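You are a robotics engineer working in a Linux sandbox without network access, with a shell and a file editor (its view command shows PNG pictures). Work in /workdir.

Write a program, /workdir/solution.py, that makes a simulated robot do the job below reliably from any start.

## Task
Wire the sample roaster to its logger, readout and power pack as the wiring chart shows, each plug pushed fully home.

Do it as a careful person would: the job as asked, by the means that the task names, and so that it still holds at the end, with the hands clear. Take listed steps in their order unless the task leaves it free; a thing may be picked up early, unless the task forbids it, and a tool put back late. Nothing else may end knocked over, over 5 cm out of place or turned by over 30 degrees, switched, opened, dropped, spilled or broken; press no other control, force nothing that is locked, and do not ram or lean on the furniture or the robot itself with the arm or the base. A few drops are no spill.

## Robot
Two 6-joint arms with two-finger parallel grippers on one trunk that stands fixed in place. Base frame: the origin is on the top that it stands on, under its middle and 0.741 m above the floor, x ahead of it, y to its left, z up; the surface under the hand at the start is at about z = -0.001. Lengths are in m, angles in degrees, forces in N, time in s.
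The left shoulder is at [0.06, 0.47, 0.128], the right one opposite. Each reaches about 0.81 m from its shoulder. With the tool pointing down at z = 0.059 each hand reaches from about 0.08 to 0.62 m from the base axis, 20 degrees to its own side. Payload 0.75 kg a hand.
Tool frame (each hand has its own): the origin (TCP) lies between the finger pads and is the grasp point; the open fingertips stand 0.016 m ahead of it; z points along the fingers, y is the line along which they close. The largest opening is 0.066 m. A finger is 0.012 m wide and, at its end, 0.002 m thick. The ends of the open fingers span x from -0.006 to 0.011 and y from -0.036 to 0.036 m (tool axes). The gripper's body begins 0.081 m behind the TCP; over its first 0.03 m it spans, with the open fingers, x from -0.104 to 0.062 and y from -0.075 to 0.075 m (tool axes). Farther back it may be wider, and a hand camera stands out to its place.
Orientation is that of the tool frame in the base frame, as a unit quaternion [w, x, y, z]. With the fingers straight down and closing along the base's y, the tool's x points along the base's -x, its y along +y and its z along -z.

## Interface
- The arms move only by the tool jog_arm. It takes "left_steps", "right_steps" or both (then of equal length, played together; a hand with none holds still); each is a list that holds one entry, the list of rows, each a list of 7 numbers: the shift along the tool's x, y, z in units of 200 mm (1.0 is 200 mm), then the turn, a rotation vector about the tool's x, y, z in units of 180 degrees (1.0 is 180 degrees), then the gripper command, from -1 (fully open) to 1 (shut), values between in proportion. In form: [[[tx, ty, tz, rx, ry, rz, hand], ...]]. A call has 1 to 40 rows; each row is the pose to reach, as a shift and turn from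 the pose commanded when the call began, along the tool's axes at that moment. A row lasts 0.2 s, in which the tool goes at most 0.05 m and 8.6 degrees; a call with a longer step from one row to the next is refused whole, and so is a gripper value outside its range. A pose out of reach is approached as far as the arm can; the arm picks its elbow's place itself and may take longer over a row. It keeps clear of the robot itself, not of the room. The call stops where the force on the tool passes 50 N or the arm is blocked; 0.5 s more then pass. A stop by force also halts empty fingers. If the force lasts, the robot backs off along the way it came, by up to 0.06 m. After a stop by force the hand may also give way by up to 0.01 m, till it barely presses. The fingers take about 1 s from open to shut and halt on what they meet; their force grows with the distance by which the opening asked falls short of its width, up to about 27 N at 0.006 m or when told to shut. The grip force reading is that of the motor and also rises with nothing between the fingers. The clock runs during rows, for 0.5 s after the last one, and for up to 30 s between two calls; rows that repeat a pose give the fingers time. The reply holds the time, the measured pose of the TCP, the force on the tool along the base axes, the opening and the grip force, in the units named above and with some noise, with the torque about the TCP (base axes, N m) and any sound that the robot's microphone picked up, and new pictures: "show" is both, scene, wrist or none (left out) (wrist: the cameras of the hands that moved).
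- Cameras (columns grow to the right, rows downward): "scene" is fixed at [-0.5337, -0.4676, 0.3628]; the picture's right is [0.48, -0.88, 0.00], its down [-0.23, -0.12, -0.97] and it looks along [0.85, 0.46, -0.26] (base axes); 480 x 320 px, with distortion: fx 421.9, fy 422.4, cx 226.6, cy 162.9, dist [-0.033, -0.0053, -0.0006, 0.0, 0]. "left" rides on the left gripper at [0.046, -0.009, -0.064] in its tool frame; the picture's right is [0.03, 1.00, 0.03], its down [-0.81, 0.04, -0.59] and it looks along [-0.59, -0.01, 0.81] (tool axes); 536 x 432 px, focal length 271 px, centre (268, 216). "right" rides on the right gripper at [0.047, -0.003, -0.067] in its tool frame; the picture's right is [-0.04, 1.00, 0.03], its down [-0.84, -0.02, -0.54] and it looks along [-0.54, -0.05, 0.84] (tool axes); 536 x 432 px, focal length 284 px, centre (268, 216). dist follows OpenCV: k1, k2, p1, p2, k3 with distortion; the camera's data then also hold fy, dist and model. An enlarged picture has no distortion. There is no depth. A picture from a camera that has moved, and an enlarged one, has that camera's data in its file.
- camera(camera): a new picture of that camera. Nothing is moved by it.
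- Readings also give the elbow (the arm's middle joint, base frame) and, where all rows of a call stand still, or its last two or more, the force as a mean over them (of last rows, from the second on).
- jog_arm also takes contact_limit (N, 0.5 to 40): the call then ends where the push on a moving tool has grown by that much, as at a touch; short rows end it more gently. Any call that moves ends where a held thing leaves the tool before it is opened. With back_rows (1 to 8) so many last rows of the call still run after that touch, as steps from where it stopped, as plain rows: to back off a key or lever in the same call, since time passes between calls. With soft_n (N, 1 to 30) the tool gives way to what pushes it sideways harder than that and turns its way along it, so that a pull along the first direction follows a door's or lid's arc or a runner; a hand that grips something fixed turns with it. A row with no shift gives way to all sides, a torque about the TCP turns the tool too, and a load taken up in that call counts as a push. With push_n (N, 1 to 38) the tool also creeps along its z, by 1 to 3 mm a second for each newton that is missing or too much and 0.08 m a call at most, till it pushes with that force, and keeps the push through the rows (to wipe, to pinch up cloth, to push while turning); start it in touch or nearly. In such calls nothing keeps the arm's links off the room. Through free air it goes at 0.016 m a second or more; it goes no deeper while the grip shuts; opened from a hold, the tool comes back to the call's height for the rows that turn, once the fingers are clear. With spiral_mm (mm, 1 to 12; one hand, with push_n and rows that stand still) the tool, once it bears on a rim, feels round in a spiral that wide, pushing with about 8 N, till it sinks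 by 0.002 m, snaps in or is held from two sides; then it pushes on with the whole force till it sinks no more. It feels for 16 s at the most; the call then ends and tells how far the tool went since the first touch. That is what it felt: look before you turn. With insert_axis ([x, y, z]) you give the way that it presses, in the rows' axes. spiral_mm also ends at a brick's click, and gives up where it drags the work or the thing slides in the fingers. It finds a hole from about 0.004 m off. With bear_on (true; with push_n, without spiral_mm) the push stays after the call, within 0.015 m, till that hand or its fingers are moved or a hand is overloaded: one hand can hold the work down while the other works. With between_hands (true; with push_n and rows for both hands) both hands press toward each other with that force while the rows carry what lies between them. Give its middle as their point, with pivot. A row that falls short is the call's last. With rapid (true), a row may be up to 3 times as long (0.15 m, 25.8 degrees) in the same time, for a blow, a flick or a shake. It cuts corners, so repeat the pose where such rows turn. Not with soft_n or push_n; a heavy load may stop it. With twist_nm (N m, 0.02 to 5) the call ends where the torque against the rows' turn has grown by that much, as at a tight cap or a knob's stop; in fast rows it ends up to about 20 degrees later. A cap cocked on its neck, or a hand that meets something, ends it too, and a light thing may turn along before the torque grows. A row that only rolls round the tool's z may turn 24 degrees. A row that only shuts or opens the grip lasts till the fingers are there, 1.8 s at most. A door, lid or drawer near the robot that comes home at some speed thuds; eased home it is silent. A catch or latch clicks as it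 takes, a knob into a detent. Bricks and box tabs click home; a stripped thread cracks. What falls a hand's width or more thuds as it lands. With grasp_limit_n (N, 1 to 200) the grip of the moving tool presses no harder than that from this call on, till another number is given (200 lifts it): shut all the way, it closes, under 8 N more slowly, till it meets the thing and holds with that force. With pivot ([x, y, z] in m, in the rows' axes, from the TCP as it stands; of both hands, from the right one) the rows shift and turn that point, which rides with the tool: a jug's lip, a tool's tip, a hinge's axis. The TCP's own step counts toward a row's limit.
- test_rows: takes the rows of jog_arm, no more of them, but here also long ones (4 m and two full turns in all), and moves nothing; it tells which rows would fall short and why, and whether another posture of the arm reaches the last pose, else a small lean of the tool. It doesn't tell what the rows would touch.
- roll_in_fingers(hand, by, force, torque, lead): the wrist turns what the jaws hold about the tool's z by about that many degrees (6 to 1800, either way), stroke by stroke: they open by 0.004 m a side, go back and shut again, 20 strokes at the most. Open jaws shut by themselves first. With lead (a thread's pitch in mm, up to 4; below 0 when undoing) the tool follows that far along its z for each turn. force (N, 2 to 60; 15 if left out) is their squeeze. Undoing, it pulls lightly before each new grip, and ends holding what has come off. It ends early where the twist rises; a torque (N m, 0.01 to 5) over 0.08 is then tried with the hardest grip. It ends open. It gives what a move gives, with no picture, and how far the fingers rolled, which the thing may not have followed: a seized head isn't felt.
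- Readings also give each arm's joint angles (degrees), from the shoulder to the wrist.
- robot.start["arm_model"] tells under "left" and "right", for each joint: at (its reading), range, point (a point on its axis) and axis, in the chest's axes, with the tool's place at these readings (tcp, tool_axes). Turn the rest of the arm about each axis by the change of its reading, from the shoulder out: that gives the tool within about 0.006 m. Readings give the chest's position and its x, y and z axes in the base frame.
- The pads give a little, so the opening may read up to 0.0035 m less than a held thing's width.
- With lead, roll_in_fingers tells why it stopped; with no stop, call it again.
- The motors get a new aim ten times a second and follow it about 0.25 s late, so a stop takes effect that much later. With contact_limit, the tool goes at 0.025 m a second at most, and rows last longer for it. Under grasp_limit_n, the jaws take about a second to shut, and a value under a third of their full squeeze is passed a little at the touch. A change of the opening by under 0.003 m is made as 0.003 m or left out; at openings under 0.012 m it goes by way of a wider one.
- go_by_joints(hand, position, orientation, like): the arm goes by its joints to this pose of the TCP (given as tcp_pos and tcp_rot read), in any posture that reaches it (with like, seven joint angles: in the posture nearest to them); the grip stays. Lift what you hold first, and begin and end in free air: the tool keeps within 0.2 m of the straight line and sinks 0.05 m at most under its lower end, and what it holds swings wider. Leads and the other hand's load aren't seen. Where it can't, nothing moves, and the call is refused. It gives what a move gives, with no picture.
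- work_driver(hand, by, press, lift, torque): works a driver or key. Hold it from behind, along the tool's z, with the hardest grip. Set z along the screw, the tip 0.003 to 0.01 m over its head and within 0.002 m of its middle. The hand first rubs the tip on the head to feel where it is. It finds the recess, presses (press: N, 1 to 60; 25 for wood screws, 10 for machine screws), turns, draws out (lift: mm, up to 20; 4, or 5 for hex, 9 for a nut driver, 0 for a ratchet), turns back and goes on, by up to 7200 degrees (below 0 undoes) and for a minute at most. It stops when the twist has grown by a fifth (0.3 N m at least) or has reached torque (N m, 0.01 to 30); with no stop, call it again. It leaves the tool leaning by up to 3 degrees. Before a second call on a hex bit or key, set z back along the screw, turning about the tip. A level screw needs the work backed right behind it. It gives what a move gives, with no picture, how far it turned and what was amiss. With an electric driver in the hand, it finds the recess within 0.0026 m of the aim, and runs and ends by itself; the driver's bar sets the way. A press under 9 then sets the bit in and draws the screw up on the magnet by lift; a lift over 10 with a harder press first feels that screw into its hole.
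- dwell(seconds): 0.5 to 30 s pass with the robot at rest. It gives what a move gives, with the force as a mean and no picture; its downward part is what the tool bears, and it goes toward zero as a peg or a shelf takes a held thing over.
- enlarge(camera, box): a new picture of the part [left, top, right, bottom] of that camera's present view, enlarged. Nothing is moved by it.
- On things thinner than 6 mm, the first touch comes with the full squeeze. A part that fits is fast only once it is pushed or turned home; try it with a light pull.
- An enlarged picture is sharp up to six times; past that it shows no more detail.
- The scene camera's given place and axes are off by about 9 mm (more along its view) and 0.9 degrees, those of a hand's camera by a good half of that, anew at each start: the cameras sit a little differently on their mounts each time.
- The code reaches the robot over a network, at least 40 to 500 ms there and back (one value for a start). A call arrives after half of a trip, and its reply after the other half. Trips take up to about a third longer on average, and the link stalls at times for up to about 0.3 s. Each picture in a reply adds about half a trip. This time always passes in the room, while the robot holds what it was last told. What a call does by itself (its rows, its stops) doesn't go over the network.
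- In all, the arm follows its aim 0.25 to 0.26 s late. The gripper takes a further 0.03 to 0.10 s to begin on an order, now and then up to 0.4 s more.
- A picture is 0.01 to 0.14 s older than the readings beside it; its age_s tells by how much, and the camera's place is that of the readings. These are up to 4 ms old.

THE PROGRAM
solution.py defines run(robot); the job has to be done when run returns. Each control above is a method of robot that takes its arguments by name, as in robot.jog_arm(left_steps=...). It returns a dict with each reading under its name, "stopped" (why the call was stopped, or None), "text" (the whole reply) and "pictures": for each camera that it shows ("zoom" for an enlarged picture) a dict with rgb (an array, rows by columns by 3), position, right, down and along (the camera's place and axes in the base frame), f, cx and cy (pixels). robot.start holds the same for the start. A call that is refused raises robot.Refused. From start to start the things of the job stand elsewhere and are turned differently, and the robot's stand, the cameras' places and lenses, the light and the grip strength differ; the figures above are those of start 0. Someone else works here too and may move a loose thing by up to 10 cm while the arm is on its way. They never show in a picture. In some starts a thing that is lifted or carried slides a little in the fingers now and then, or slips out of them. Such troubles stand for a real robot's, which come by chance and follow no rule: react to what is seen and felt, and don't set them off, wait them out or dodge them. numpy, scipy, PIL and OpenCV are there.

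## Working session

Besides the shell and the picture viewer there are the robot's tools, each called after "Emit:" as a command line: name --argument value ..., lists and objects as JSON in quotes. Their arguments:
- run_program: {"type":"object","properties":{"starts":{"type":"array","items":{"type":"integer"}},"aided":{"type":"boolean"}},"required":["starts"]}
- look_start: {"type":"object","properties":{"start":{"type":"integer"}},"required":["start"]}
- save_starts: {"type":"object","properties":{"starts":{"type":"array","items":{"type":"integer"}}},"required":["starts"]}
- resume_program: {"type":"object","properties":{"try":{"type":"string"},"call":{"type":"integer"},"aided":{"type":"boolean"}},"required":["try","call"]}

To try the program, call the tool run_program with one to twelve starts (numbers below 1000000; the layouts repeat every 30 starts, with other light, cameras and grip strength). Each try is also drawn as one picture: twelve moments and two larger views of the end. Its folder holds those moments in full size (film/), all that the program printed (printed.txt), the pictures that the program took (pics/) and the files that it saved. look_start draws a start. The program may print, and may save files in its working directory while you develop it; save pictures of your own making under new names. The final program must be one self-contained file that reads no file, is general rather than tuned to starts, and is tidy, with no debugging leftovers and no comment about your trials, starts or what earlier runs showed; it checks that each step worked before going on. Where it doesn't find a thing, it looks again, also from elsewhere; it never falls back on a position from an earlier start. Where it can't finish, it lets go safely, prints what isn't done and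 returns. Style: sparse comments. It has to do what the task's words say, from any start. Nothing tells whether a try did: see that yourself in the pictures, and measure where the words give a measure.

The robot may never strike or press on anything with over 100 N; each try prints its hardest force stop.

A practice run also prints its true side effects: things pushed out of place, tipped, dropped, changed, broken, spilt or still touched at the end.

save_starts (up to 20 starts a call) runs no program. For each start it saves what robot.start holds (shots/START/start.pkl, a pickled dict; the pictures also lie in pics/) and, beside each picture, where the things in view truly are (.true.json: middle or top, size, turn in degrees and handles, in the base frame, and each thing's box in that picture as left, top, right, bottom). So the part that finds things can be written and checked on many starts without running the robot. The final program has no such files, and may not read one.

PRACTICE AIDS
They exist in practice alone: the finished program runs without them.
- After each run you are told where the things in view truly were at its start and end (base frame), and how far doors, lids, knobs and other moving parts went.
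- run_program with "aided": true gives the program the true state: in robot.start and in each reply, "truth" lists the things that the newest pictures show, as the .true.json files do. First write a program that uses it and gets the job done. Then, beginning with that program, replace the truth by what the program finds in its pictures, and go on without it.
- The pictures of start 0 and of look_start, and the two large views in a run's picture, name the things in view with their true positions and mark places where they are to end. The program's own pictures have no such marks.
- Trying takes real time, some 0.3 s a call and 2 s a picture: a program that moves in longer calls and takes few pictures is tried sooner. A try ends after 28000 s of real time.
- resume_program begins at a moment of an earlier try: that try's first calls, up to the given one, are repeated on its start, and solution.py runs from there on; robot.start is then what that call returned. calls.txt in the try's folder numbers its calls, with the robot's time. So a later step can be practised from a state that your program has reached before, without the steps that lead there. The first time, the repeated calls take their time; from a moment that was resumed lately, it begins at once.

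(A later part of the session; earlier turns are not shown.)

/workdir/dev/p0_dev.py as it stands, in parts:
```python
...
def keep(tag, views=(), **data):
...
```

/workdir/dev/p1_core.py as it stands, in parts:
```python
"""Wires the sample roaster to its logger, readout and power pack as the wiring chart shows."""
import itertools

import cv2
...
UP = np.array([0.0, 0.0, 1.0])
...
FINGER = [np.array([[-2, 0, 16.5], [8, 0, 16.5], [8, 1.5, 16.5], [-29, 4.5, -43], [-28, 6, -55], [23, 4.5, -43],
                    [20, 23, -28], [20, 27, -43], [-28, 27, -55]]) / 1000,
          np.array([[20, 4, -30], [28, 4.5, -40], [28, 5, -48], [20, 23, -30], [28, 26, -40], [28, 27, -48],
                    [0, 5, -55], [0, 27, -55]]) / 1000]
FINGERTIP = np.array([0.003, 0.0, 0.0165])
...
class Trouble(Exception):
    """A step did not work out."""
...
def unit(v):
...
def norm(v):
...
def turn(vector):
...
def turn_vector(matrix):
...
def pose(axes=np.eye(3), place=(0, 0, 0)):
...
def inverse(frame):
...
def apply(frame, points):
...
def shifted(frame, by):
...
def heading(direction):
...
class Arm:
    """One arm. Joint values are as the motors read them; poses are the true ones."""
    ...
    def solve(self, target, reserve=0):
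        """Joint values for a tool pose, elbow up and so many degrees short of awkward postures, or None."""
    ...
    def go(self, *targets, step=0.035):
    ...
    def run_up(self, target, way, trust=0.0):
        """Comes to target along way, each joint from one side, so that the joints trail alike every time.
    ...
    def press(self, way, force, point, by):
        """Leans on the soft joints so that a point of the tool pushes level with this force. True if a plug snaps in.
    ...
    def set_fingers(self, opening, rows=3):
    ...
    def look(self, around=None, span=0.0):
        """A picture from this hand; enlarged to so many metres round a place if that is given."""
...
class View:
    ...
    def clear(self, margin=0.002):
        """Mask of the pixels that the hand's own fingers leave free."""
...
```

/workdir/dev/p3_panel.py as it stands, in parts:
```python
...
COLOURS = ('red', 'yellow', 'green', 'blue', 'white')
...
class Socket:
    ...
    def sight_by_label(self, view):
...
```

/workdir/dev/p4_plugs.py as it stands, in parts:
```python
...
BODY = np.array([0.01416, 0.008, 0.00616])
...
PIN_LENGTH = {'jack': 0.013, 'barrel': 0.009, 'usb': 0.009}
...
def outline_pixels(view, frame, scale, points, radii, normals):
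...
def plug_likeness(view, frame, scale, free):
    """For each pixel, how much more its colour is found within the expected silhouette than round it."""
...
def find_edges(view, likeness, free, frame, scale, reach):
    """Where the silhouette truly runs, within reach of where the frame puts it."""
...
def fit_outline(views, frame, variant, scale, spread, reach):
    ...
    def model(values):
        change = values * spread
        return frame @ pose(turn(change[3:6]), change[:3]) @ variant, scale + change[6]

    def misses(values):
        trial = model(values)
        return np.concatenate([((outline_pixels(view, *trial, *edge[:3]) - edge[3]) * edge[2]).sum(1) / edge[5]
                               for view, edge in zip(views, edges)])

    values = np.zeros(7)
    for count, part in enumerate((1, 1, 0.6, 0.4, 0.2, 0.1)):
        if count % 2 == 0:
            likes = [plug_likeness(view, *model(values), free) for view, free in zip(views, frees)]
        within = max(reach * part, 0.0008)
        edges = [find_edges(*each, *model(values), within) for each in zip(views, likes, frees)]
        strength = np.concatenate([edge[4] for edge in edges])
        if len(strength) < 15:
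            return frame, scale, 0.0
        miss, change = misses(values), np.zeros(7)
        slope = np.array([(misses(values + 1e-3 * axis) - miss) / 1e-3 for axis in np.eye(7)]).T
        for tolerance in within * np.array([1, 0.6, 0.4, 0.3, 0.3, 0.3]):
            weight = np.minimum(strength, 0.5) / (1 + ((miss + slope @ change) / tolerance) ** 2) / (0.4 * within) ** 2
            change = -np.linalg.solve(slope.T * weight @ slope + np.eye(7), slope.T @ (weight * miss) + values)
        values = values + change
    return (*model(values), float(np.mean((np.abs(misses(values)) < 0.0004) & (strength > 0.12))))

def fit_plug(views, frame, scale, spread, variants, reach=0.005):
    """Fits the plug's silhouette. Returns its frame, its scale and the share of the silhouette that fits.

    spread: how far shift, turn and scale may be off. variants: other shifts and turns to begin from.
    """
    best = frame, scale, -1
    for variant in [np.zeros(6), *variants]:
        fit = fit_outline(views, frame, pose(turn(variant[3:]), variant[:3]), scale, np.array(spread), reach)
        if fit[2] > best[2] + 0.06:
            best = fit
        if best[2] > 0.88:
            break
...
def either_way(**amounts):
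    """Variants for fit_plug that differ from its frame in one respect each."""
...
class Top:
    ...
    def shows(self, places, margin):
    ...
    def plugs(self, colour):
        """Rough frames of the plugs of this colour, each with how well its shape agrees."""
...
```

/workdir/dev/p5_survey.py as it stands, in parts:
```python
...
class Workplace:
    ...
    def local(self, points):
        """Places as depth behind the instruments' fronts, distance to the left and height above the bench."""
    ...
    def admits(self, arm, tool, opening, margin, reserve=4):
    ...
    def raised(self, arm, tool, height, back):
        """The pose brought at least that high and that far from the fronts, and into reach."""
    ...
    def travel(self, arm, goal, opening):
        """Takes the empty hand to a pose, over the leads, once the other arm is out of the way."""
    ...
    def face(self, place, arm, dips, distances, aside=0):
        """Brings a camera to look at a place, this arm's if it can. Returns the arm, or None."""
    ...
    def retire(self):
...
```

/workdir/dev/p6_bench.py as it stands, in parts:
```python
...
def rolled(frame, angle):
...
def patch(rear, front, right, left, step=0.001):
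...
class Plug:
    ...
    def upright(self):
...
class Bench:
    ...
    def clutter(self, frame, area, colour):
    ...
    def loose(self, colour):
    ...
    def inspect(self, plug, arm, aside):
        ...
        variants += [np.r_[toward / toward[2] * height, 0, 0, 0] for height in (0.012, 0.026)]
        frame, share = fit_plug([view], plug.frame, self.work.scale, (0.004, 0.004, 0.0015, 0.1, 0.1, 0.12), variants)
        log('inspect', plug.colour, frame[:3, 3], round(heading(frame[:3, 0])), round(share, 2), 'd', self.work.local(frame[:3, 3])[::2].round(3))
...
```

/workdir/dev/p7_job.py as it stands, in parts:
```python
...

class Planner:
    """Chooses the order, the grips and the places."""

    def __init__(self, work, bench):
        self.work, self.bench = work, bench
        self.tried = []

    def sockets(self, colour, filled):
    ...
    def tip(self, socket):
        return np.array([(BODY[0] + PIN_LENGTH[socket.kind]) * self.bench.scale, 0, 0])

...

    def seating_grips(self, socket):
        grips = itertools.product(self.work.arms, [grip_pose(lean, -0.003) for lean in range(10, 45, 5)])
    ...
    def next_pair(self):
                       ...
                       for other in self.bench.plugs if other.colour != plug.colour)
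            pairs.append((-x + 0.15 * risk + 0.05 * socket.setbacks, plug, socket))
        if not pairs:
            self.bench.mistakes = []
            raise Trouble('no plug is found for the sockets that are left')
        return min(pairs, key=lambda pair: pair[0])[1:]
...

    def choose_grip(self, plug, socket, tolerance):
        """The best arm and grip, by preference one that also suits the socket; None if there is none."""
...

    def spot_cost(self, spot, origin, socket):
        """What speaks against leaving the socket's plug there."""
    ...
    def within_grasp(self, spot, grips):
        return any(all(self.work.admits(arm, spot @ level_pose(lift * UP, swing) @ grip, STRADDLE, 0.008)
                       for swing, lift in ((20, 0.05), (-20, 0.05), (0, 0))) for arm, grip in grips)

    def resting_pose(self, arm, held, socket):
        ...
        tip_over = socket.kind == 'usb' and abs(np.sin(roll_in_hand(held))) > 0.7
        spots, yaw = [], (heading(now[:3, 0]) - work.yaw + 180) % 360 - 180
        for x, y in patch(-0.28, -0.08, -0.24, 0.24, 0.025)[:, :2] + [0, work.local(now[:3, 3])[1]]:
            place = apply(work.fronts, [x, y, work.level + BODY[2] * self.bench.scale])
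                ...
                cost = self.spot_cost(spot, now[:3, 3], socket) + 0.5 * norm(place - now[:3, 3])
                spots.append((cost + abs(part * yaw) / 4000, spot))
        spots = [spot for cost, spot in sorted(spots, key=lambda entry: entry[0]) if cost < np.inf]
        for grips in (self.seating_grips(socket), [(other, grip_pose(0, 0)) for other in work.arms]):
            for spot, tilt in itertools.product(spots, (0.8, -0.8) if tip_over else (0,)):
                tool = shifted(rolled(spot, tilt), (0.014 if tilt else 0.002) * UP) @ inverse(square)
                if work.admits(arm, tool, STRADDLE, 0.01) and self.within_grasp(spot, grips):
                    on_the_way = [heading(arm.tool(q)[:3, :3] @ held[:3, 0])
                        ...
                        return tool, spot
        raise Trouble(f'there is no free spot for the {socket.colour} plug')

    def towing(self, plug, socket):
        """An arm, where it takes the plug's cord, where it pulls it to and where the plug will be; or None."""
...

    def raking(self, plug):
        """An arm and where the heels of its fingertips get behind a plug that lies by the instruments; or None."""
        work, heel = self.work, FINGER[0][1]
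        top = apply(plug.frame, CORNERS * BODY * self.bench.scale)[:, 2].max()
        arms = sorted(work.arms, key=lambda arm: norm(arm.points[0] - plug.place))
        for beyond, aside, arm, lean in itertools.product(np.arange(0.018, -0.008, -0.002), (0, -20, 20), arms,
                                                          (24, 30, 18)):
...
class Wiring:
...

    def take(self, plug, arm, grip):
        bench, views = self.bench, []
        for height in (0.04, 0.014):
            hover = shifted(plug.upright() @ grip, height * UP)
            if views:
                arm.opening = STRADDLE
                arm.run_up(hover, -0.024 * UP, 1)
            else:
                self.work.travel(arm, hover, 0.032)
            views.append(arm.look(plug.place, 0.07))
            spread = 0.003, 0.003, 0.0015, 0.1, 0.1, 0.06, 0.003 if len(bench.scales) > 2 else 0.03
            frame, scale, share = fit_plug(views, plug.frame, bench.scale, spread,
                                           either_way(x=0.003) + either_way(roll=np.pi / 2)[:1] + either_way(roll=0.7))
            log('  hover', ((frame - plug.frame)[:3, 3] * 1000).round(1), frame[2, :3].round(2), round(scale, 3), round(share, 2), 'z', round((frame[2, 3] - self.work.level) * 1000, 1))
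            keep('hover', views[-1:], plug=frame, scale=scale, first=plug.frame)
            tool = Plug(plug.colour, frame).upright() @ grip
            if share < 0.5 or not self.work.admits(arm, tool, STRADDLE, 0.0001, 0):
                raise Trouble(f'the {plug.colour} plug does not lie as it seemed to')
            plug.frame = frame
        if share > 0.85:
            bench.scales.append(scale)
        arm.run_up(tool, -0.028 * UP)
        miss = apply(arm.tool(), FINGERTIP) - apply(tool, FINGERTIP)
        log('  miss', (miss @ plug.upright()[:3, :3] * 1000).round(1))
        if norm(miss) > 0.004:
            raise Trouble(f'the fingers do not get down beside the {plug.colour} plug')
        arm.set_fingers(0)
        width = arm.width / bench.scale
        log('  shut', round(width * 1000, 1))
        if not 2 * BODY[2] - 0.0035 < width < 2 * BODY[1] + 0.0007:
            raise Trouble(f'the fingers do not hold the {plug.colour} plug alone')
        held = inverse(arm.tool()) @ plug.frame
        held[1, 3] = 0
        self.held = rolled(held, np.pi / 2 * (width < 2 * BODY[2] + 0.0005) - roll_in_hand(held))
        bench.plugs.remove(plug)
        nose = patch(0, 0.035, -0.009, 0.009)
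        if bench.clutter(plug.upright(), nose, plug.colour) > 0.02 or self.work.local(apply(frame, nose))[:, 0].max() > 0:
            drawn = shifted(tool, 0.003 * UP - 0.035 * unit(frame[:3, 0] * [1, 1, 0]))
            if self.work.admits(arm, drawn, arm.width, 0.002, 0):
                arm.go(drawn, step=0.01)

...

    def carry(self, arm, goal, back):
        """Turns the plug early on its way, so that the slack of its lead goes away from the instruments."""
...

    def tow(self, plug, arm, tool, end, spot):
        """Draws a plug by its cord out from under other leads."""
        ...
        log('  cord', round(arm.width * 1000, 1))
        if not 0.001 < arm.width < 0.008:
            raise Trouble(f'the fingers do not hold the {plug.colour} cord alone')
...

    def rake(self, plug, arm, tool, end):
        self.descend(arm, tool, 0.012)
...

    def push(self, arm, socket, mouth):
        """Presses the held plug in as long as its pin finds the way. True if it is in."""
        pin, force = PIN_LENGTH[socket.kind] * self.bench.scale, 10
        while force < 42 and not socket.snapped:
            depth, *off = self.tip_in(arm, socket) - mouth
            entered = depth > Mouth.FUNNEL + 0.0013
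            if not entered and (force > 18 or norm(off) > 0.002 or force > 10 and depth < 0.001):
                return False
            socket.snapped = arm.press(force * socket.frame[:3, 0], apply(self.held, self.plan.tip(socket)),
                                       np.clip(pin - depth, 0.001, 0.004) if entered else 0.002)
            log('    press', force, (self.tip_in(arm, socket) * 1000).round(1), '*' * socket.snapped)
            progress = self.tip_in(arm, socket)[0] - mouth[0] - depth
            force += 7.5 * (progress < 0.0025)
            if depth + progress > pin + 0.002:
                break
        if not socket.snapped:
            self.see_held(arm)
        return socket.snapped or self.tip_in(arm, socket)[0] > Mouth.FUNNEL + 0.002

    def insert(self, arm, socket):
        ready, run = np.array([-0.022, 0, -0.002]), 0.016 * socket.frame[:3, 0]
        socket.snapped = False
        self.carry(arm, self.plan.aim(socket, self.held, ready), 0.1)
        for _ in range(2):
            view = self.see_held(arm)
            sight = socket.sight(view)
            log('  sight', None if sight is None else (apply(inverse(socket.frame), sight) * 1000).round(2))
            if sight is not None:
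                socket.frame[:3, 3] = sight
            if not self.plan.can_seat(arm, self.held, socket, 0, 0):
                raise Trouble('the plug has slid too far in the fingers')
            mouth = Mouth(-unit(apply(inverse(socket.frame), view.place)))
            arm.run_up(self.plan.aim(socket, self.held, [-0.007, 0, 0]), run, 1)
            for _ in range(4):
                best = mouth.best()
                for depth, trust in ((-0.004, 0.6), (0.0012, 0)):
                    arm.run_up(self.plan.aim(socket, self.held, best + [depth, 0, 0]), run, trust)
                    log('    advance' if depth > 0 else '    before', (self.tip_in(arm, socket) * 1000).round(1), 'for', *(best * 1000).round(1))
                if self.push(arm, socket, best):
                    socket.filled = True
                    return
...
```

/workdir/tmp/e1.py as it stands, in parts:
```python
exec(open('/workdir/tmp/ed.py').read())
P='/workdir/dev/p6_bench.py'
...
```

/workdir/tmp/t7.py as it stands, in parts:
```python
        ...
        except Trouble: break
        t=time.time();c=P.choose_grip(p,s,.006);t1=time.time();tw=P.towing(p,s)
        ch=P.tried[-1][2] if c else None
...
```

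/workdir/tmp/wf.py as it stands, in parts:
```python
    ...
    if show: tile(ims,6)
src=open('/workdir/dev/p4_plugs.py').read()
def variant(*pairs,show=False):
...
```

```bash
cd /workdir && cat > tmp/e2.py <<'EOF'
exec(open('/workdir/tmp/ed.py').read())
P='/workdir/dev/p4_plugs.py'
sub(P,("        return frame @ pose(turn(change[3:6]), change[:3]) @ variant, scale + change[6]","        return frame @ pose(turn(change[3:]), change[:3]) @ variant"),
("outline_pixels(view, *trial, *edge[:3])","outline_pixels(view, trial, scale, *edge[:3])"),
("    values = np.zeros(7)\n","    values = np.zeros(6)\n"),
("plug_likeness(view, *model(values), free)","plug_likeness(view, model(values), scale, free)"),
("find_edges(*each, *model(values), within)","find_edges(*each, model(values), scale, within)"),
("            return frame, scale, 0.0\n        miss, change = misses(values), np.zeros(7)","            return frame, 0.0\n        miss, change = misses(values), np.zeros(6)"),
("for axis in np.eye(7)]","for axis in np.eye(6)]"),("slope + np.eye(7)","slope + np.eye(6)"),
("    return (*model(values), float(np.mean((np.abs(misses(values)) < 0.0004) & (strength > 0.12))))","    return model(values), float(np.mean((np.abs(misses(values)) < 0.0004) & (strength > 0.12)))"),
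("Returns its frame, its scale and the share","Returns its frame and the share"),("how far shift, turn and scale may","how far shift and turn may"),
("    best = frame, scale, -1\n","    best = frame, -1\n"),("        if fit[2] > best[2] + 0.06:","        if fit[1] > best[1] + 0.06:"),("        if best[2] > 0.88:","        if best[1] > 0.88:"))
P='/workdir/dev/p7_job.py'
s=open(P).read().replace('self.bench.scale','self.work.scale'); open(P,'w').write(s)
sub(P,('''class Planner:
''','''def wrapped(angle, middle=0):
    return middle + (angle - middle + 180) % 360 - 180


def swing(arm, held, start, goal):
    """By how many degrees the held plug turns about the vertical between two joint postures."""
    headings = [heading(arm.tool(q)[:3, :3] @ held[:3, 0]) for q in np.linspace(start, goal, 9)]
    return wrapped(np.diff(headings)).sum()


class Planner:
'''),
("        self.tried = []\n","        self.visits, self.tried = [], []\n"),
('''    def seating_grips(self, socket):''','''    def winding(self, frame, socket):
        """The plug's heading from straight ahead, counted the way round that leaves no loop in its lead."""
        other, = [each for each in self.work.sockets if each.colour == socket.colour and each is not socket]
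        side = np.sign(socket.place[1] - other.place[1])
        mates = [plug.place for plug in self.bench.loose(socket.colour) if norm(plug.place - frame[:3, 3]) > 0.02]
        chord = heading(frame[:3, 3] - (other.place if other.filled or not mates else mates[0])) - self.work.yaw
        return wrapped(heading(frame[:3, 0]) - self.work.yaw, side * min(wrapped(side * chord, 135), 120))

    def can_carry(self, arm, q, held, socket):
        """Whether the wrist turns the plug the right way round on its way to the socket."""
        goal = arm.solve(self.aim(socket, held, [-0.024, 0, 0]))
        return abs(self.winding(arm.tool(q) @ held, socket) + swing(arm, held, q, goal)) < 90

    def seating_grips(self, socket):'''),
('''            pairs.append((-x + 0.15 * risk + 0.05 * socket.setbacks, plug, socket))
        if not pairs:
            self.bench.mistakes = []
''','''            pairs.append((-x + 0.15 * risk + 0.05 * socket.setbacks, plug, socket))
        if not pairs:
            self.bench.mistakes, self.bench.recent = [], []
'''))
between(P,"    def choose_grip","    def spot_cost",'''    def visit(self, plug):
        """Counts a go at this plug. Returns how many were made before while it lay here."""
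        self.visits.append((plug.colour, plug.place))
        return sum(colour == plug.colour and norm(place - plug.place) < 0.02 for colour, place in self.visits) - 1

    def gripping(self, plug, socket, tolerance):
        """The best arm and grip, by preference one that also suits the socket; None if there is none."""
        tried = [choice for colour, place, choice in self.tried
                 if colour == plug.colour and norm(place - plug.place) < 0.02]
        options, favourite = [], self.arm_for(socket)
        margin, winding = 0.004 + 0.002 * min(len(tried), 3), np.radians(self.winding(plug.frame, socket))
        for choice in itertools.product(self.work.arms, (30, 25, 35, 20, 40, 15, 10, 0, -15, -25),
                                        (0, -0.004, 0.003, -0.008, 0.008), (False, True)):
            arm, lean, shift, reverse = choice
            tool = plug.upright() @ grip_pose(lean, shift, reverse)
            hindrance = self.hindrance(tool, STRADDLE, plug.colour, 2 * BODY[1])
            if hindrance > tolerance or tool[2, 0] < -0.72 or not all(
                    self.work.admits(arm, shifted(tool, up * UP), STRADDLE, margin, 3) for up in (0, 0.04)):
                continue
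            q, held = arm.solve(tool), inverse(tool) @ plug.frame
            direct = not reverse and self.can_seat(arm, held, socket) and self.can_carry(arm, q, held, socket)
            detour = 0 if direct else 1 + 0.3 * max(abs(q[5] - winding) - 2.6, 0)
            again = sum((arm is other[0]) * (0.2 + 0.2 * (abs(lean - other[1]) < 8)) + 0.2 * (shift == other[2])
                        for other in tried)
            options.append((10 * hindrance + abs(lean - 27) / 80 + abs(shift) * 25 + 0.05 * (arm is not favourite)
                            + detour + 0.2 * reverse + again, choice))
        if not options:
            return None
        cost, choice = min(options, key=lambda option: option[0])
        log('grip', round(cost, 2), choice[0].name, *choice[1:], 'winding', round(np.degrees(winding)))
        self.tried.append((plug.colour, plug.place, choice))
        return choice[0], grip_pose(*choice[1:])

''')
sub(P,("        spots, yaw = [], (heading(now[:3, 0]) - work.yaw + 180) % 360 - 180\n","        spots, yaw = [], self.winding(now, socket)\n"),
("                spots.append((cost + abs(part * yaw) / 4000, spot))\n        spots = [spot for cost, spot in sorted(spots, key=lambda entry: entry[0]) if cost < np.inf]",
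 "                spots.append((cost + abs(part * yaw) / 2000, spot, (part - 1) * yaw))\n        spots = [entry[1:] for entry in sorted(spots, key=lambda entry: entry[0]) if entry[0] < np.inf]"),
("            for spot, tilt in itertools.product(spots,","            for (spot, turned), tilt in itertools.product(spots,"),
("work.level + BODY[2] * self.work.scale])","work.level + BODY[2] * work.scale])"))
between(P,"                if work.admits(arm, tool, STRADDLE, 0.01) and self.within_grasp(spot, grips):","        raise Trouble(f'there is no free spot",
'''                if (work.admits(arm, tool, STRADDLE, 0.01)
                        and abs(swing(arm, held, arm.q, arm.solve(tool)) - turned) < 90
                        and self.within_grasp(spot, grips)):
                    return tool, spot
''')
s=open(P).read(); i=s.index("    def towing"); j=s.index("    def raking"); s=s[:i]+s[i:j].replace('swing','aside')+s[j:]
s=s.replace("lift * UP, swing) @ grip","lift * UP, turned) @ grip").replace("for swing, lift in","for turned, lift in"); open(P,'w').write(s)
between(P,"    def take(self, plug, arm, grip):","    def carry",'''    def take(self, plug, arm, grip):
        work, views = self.work, []
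        for height in (0.04, 0.014):
            hover = shifted(plug.upright() @ grip, height * UP)
            if views:
                arm.opening = STRADDLE
                arm.run_up(hover, -0.024 * UP, 1)
            else:
                work.travel(arm, hover, 0.032)
            views.append(arm.look(plug.place, 0.07))
            frame, share = fit_plug(views, plug.frame, work.scale, (0.003, 0.003, 0.002, 0.1, 0.1, 0.06),
                                    either_way(x=0.003) + either_way(roll=np.pi / 2)[:1] + either_way(roll=0.7))
            log('  hover', ((frame - plug.frame)[:3, 3] * 1000).round(1), frame[2, :3].round(2), round(share, 2), 'z', round((frame[2, 3] - work.level) * 1000, 1))
            keep('hover', views[-1:], plug=frame, scale=work.scale, first=plug.frame)
            tool = Plug(plug.colour, frame).upright() @ grip
            if share < 0.5 or not work.admits(arm, tool, STRADDLE, 0.0001, 0):
                raise Trouble(f'the {plug.colour} plug does not lie as it seemed to')
            plug.frame = frame
        arm.run_up(tool, -0.028 * UP)
        miss = apply(arm.tool(), FINGERTIP) - apply(tool, FINGERTIP)
        log('  miss', (miss @ plug.upright()[:3, :3] * 1000).round(1))
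        if norm(miss) > 0.004:
            raise Trouble(f'the fingers do not get down beside the {plug.colour} plug')
        arm.set_fingers(0)
        width = arm.width / work.scale
        log('  shut', round(width * 1000, 1))
        if not 2 * BODY[2] - 0.0035 < width < 2 * BODY[1] + 0.0007:
            raise Trouble(f'the fingers do not hold the {plug.colour} plug alone')
        held = inverse(arm.tool()) @ plug.frame
        held[1, 3] = 0
        self.held = rolled(held, np.pi / 2 * (width < 2 * BODY[2] + 0.0005) - roll_in_hand(held))
        self.bench.plugs.remove(plug)
        nose = patch(0, 0.035, -0.009, 0.009)
        if self.bench.clutter(plug.upright(), nose, plug.colour) > 0.02 or work.local(apply(frame, nose))[:, 0].max() > 0:
            drawn = shifted(tool, 0.003 * UP - 0.035 * unit(frame[:3, 0] * [1, 1, 0]))
            if work.admits(arm, drawn, arm.width, 0.002, 0):
                arm.go(drawn, step=0.01)

    def see_held(self, arm, least=0.7):
        """Measures how the plug sits in the fingers."""
        if arm.width < 0.008:
            raise Trouble('the plug has slipped out')
        view = arm.look(apply(arm.tool() @ self.held, [0.005, 0, 0]), 0.058)
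        frame, share = fit_plug([view], view.tool @ self.held, self.work.scale, (0.003, 0.0025, 0.0025, 0.06, 0.15, 0.15),
                                either_way(pitch=0.35, x=0.006, z=0.004, yaw=0.35) + either_way(x=0.012), 0.004)
        held = inverse(view.tool) @ frame
        log('  held', (held[:3, 3] * 1000).round(1), np.degrees(turn_vector(self.held[:3, :3].T @ held[:3, :3])).round(1), round(share, 2))
        keep('held', [view], plug=frame, scale=self.work.scale, first=view.tool @ self.held)
        if share < least:
            raise Trouble('the plug does not sit well in the fingers')
        self.held = held

''')
sub(P,("        if not 0.001 < arm.width < 0.008:","        if arm.width > 0.009:"))
between(P,"    def push(self, arm, socket, mouth):",None,'''    def push(self, arm, socket, mouth):
        """Presses the held plug in as long as its pin finds the way. True if it is in."""
        pin, force = PIN_LENGTH[socket.kind] * self.work.scale, 10
        while force < 42 and not socket.snapped:
            depth, *off = self.tip_in(arm, socket) - mouth
            entered = depth > Mouth.FUNNEL + 0.0015
            if norm(off) > 0.0025 or not entered and (force > 18 or force > 10 and depth < 0.0012):
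                return False
            socket.snapped = arm.press(socket.frame[:3, 0], force, apply(self.held, self.plan.tip(socket)),
                                       np.clip(pin - depth, 0.001, 0.004) if entered else 0.002)
            log('    press', force, (self.tip_in(arm, socket) * 1000).round(1), '*' * socket.snapped)
            progress = self.tip_in(arm, socket)[0] - mouth[0] - depth
            force += 7.5 * (progress < 0.0025)
            if depth + progress > pin + 0.0025:
                break
        if not socket.snapped:
            self.see_held(arm, 0.5)
        return socket.snapped or self.tip_in(arm, socket)[0] > Mouth.FUNNEL + 0.002

    def insert(self, arm, socket):
        ready, run = np.array([-0.022, 0, -0.005]), 0.016 * socket.frame[:3, 0]
        socket.snapped = False
        self.carry(arm, self.plan.aim(socket, self.held, ready), 0.1)
        for _ in range(3):
            self.see_held(arm)
            view = arm.look(socket.place, 0.04)
            sight = socket.sight(view)
            keep('mouth', [view])
            log('  sight', None if sight is None else (apply(inverse(socket.frame), sight) * 1000).round(2), round(socket.match, 2))
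            if sight is not None:
                socket.frame[:3, 3] = sight
            elif socket.setbacks < 2:
                raise Trouble(f'something is in front of the socket for the {socket.colour} plug')
            if not self.plan.can_seat(arm, self.held, socket, 0, 0):
                raise Trouble('the plug has slid too far in the fingers')
            mouth = Mouth(-unit(apply(inverse(socket.frame), view.place)))
            arm.run_up(self.plan.aim(socket, self.held, [-0.007, 0, 0]), run, 1)
            for _ in range(3):
                best = mouth.best()
                for depth, trust in ((-0.004, 0.6), (0.0016, 0)):
                    arm.run_up(self.plan.aim(socket, self.held, best + [depth, 0, 0]), run, trust)
                    log('    advance' if depth > 0 else '    before', (self.tip_in(arm, socket) * 1000).round(1), 'for', *(best * 1000).round(1))
                if arm.width < 0.008:
                    raise Trouble('the plug has slipped out')
                if self.push(arm, socket, best):
                    socket.filled = True
                    return
                mouth.missed(self.tip_in(arm, socket))
            arm.go(shifted(arm.tool(), -run), self.plan.aim(socket, self.held, ready), step=0.006)
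        raise Trouble(f'the {socket.colour} plug does not go in')

    def seated(self, socket, gap=0.0):
        return socket.frame @ pose(place=[-BODY[0] * self.work.scale - gap, 0, 0])

    def seated_gap(self, socket):
        """How far the socket's plug stands off its front, or None if the socket is empty."""
        work, arm = self.work, self.plan.arm_for(socket)
        variants = [(x, 0, 0, roll, 0, 0) for roll in (0, np.pi / 2, 0.8, -0.8) for x in (0, -0.003, -0.007)][1:]
        for dip, aside in ((55, 0), (48, -18), (58, 18)):
            arm = work.face(socket.place - 0.01 * work.ahead, arm, (dip, 45, 68, 80), (0.14, 0.17), aside)
            if arm is None:
                continue
            view = arm.look(apply(socket.frame, [-0.012, 0, 0.004]), 0.075)
            if socket.sight(view) is not None:
                keep('empty', [view])
                return None
            place = socket.sight_by_label(view)
            log('  label', None if place is None else (apply(inverse(socket.frame), place) * 1000).round(2), round(socket.match, 2))
            if place is None: keep('nolabel', [view])
            if place is not None:
                home = shifted(self.seated(socket), place - socket.place)
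                frame, share = fit_plug([view], home, work.scale, (0.003, 0.001, 1e-4, 0.15, 0.02, 0.02), variants, 0.003)
                gap = -apply(inverse(home), frame[:3, 3])[0]
                log('  gap', socket.colour, work.sockets.index(socket), round(gap * 1000, 2), round(share, 2), arm.name)
                keep('seated', [view], plug=frame, scale=work.scale, socket=work.sockets.index(socket), frame=socket.frame.copy())
                if share > 0.65:
                    return gap
        raise Trouble(f'the seat of the {socket.colour} plug cannot be seen')

    def shove(self, socket, gap):
        """Pushes a plug that stands proud home by its back, with the fingers shut on its strain relief."""
        arm = self.plan.arm_for(socket)
        back = self.seated(socket, gap) @ pose(place=[-BODY[0] * self.work.scale, 0, -0.0035])
        tools = [tool for tool in (back @ grip_pose(lean, -0.0075) for lean in (32, 26, 38, 20, 14, 8))
                 if all(arm.solve(shifted(tool, up * UP), 1) is not None for up in (0, 0.05))]
        if not tools:
            raise Trouble(f'no hand can push the {socket.colour} plug home')
        self.descend(arm, tools[0], 0.016)
        arm.set_fingers(0)
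        log('  shove', round(arm.width * 1000, 1))
        for force in (12, 20, 27) if socket.snapped and gap < 0.0015 else (12, 20, 27, 33, 39):
            snapped = arm.press(socket.frame[:3, 0], force, FINGER[0][0], 0.003)
            log('    shove', force, (apply(inverse(back) @ arm.tool(), FINGER[0][0]) * 1000).round(1), snapped)
            if snapped:
                socket.snapped = True
                break
        self.let_go(arm)

    def unplug(self, socket, gap):
        arm, grip = min(self.plan.seating_grips(socket), key=lambda entry: abs(entry[1][0, 2] - 0.4))
        tool = self.seated(socket, gap) @ grip
        log('unplug')
        self.descend(arm, tool, STRADDLE)
        arm.set_fingers(0)
        self.held = inverse(grip)
        arm.go(shifted(tool, -0.035 * self.work.ahead), step=0.005)
        self.see_held(arm, 0.5)
        socket.filled = False
        self.lay_down(arm, socket)

    def make_sure(self, socket):
        """Checks that the socket's plug is home. One that stands proud is pushed there, or else taken out again."""
        for shoves in range(3):
            gap = self.seated_gap(socket)
            socket.filled = gap is not None
            socket.home = socket.filled and (socket.snapped or shoves > 0) and gap < 0.0007 + 0.0003 * shoves
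            if socket.home or not socket.filled:
                return
            if shoves < 2:
                self.shove(socket, gap)
        self.unplug(socket, gap)

    def fetch(self, plug, socket, arm, grip):
        plan = self.plan
        self.take(plug, arm, grip)
        if (grip[0, 0] < 0 and plan.can_seat(arm, self.held, socket, 0.0005, 1)
                and plan.can_carry(arm, arm.q, self.held, socket)):
            self.insert(arm, socket)
            self.let_go(arm)
            self.make_sure(socket)
        else:
            self.lay_down(arm, socket)

    def serve(self, plug, socket):
        """One go at getting this plug into this socket, or at least to a better place."""
        plan = self.plan
        plug = self.bench.inspect(plug, plan.arm_for(socket), (0, -25, 25)[socket.setbacks % 3])
        visits = plan.visit(plug)
        means = [(lambda: plan.gripping(plug, socket, 0.006), self.fetch),
                 (lambda: plan.raking(plug), self.rake),
                 (lambda: plan.towing(plug, socket), self.tow),
                 (lambda: plan.gripping(plug, socket, 0.015 * visits), self.fetch)]
        first = max(visits % 5 - 1, 0)
        for choose, act in means[first:] + means[:first]:
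            choice = choose()
            if choice:
                self.bench.recent = []
                for other in self.work.sockets:
                    other.home = False
                return act(plug, socket, *choice)
        raise Trouble(f'no hand can get at the {plug.colour} plug')

    def recover(self, socket):
        """Lays down what the hand still holds, and lifts the hand clear."""
        work, arm = self.work, self.work.busy
        if self.held is not None:
            self.bench.lost_at[socket.colour] = arm.tool()[:3, 3]
            if arm.width > 0.001:
                with contextlib.suppress(Trouble):
                    arm.go(work.raised(arm, arm.tool(), 0, 0.07), step=0.008)
                with contextlib.suppress(Trouble):
                    return self.lay_down(arm, socket)
                log('!! no lay down')
                with contextlib.suppress(Trouble):
                    arm.go(shifted(arm.tool(), (0.03 - work.local(arm.tool()[:3, 3])[2]) * UP), step=0.012)
        if arm and (arm.opening == 0 or work.local(arm.tool()[:3, 3])[2] < 0.07):
            with contextlib.suppress(Trouble):
                self.let_go(arm)

    def take_stock(self, moved):
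        """Looks for the other plug of the lead that was last moved, and for any plug that is not known."""
        for plug in self.bench.loose(moved):
            if not any(top.shows(plug.place, 0.03) for top in self.bench.recent):
                self.bench.look_down(plug.place)
        for colour in COLOURS:
            useful = any(self.plan.sockets(plug.colour, False) for plug in self.bench.plugs)
            self.bench.search(colour, 3 if useful else 30)

    def wire(self):
        sockets, moved = self.work.sockets, None
        for _ in range(70):
            socket = min((each for each in sockets if not each.home), key=lambda each: each.setbacks, default=None)
            if socket is None:
                break
            try:
                if all(each.filled for each in sockets):
                    self.make_sure(socket)
                else:
                    self.take_stock(moved)
                    plug, socket = self.plan.next_pair()
                    moved = plug.colour
                    log('== next', plug.colour, sockets.index(socket))
                    self.serve(plug, socket)
            except Trouble as trouble:
                log('!! trouble', trouble)
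                socket.setbacks += 1
                self.recover(socket)
        log('RESULT', ''.join('+' if s.home else '?' if s.filled else '-' for s in sockets))
        with contextlib.suppress(Trouble):
            self.work.retire()
        for number, socket in enumerate(sockets, 1):
            if not socket.home:
                state = 'is not known to be fully home' if socket.filled else 'is not plugged in'
                print(f'Not done: the {socket.colour} plug for socket {number} from the left {state}.')


def run(robot):
    try:
        work, views = survey([Arm(robot, name) for name in ('left', 'right')])
    except Trouble as trouble:
        print(f'Nothing is wired: {trouble}.')
        return
    Wiring(work, Bench(work, views)).wire()
''')
sub(P,("    def tow(self, plug, arm, tool, end, spot):","    def tow(self, plug, socket, arm, tool, end, spot):"),("    def rake(self, plug, arm, tool, end):","    def rake(self, plug, socket, arm, tool, end):"),
("        work, heel = self.work, FINGER[0][1]\n","        work, heel = self.work, FINGER[0][1]\n        if work.local(plug.place)[0] < -0.05:\n            return None\n"))
sub('/workdir/dev/p1_core.py',("import itertools\n","import contextlib\nimport itertools\n"))
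EOF
python3 tmp/e2.py && ./build.sh dev/zdev.py && sed -i 's/P.choose_grip/P.gripping/' tmp/t7.py && time python3 tmp/t7.py 120 121 122 123 124 125
```

```text
120 {'r': 2, 'y': 2, 'g': 2, 'b': 2, 'w': 2} trace [13, 40, 40, 38, 40, 40, 40, 34, 40, 40] grips [3, 3, 3, 14, 14, 13, 10, 7, 7, 3]
    g3:r25 g2:l30 b6:NONE b8:r0L y5:r-25L r4:NONE(notow) w7:r25 r0:l30 w9:r25L y1:r25L 0.4 0.4
121 {'r': 2, 'y': 2, 'g': 2, 'b': 2, 'w': 2} trace [40, 40, 40, 40, 40, 40, 40, 40, 40, 40] grips [4, 4, 3, 7, 7, 11, 12, 9, 7, 7]
    b6:NONE(notow) g2:l30 g3:l25 b8:r20L r0:l30 r4:NONE y5:r25 w9:r25 y1:r25L w7:r25 0.7 0.9
122 {'r': 2, 'y': 2, 'g': 2, 'b': 2, 'w': 2} trace [40, 15, 32, 40, 40, 40, 40, 40, 40, 22] grips [4, 3, 3, 10, 14, 14, 11, 7, 7, 7]
    w7:r35 g3:r30(notow) g2:l30 w9:NONE(notow) b8:r25 b6:NONE(notow) r0:l30 r4:r0L y1:r25L y5:r25 0.5 0.8
123 {'r': 2, 'y': 2, 'g': 2, 'b': 2, 'w': 2} trace [40, 40, 40, 40, 40, 40, 40, 40, 40, 40] grips [3, 3, 3, 7, 11, 12, 10, 7, 7, 7]
    g3:r15L b6:NONE g2:l30 r4:l25 b8:r25 w7:NONE r0:l30 w9:r25 y1:l25L y5:r35 0.3 0.5
124 {'r': 2, 'y': 1, 'g': 2, 'b': 2, 'w': 2} trace [40, 37, 9, 40, 40, 40, 40, 40, 25] grips [3, 3, 3, 14, 11, 8, 7, 7, 7, 3]
    g3:r25 g2:l30 r4:NONE(notow) b8:r25 w7:r25 r0:l15L w9:r25L b6:r30 y5:r15 0.4 0.7
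125 {'r': 2, 'y': 2, 'g': 2, 'b': 2, 'w': 2} trace [40, 40, 40, 40, 40, 40, 40, 40, 40, 40] grips [4, 4, 4, 14, 13, 10, 7, 7, 7, 6]
    g3:r25 w7:r25 g2:l25L r0:l30 b8:r25 y5:r25 b6:NONE r4:r25 w9:r25 y1:l30 0.8 0.9
real	1m14.941s
user	1m15.446s
sys	0m0.976s
```

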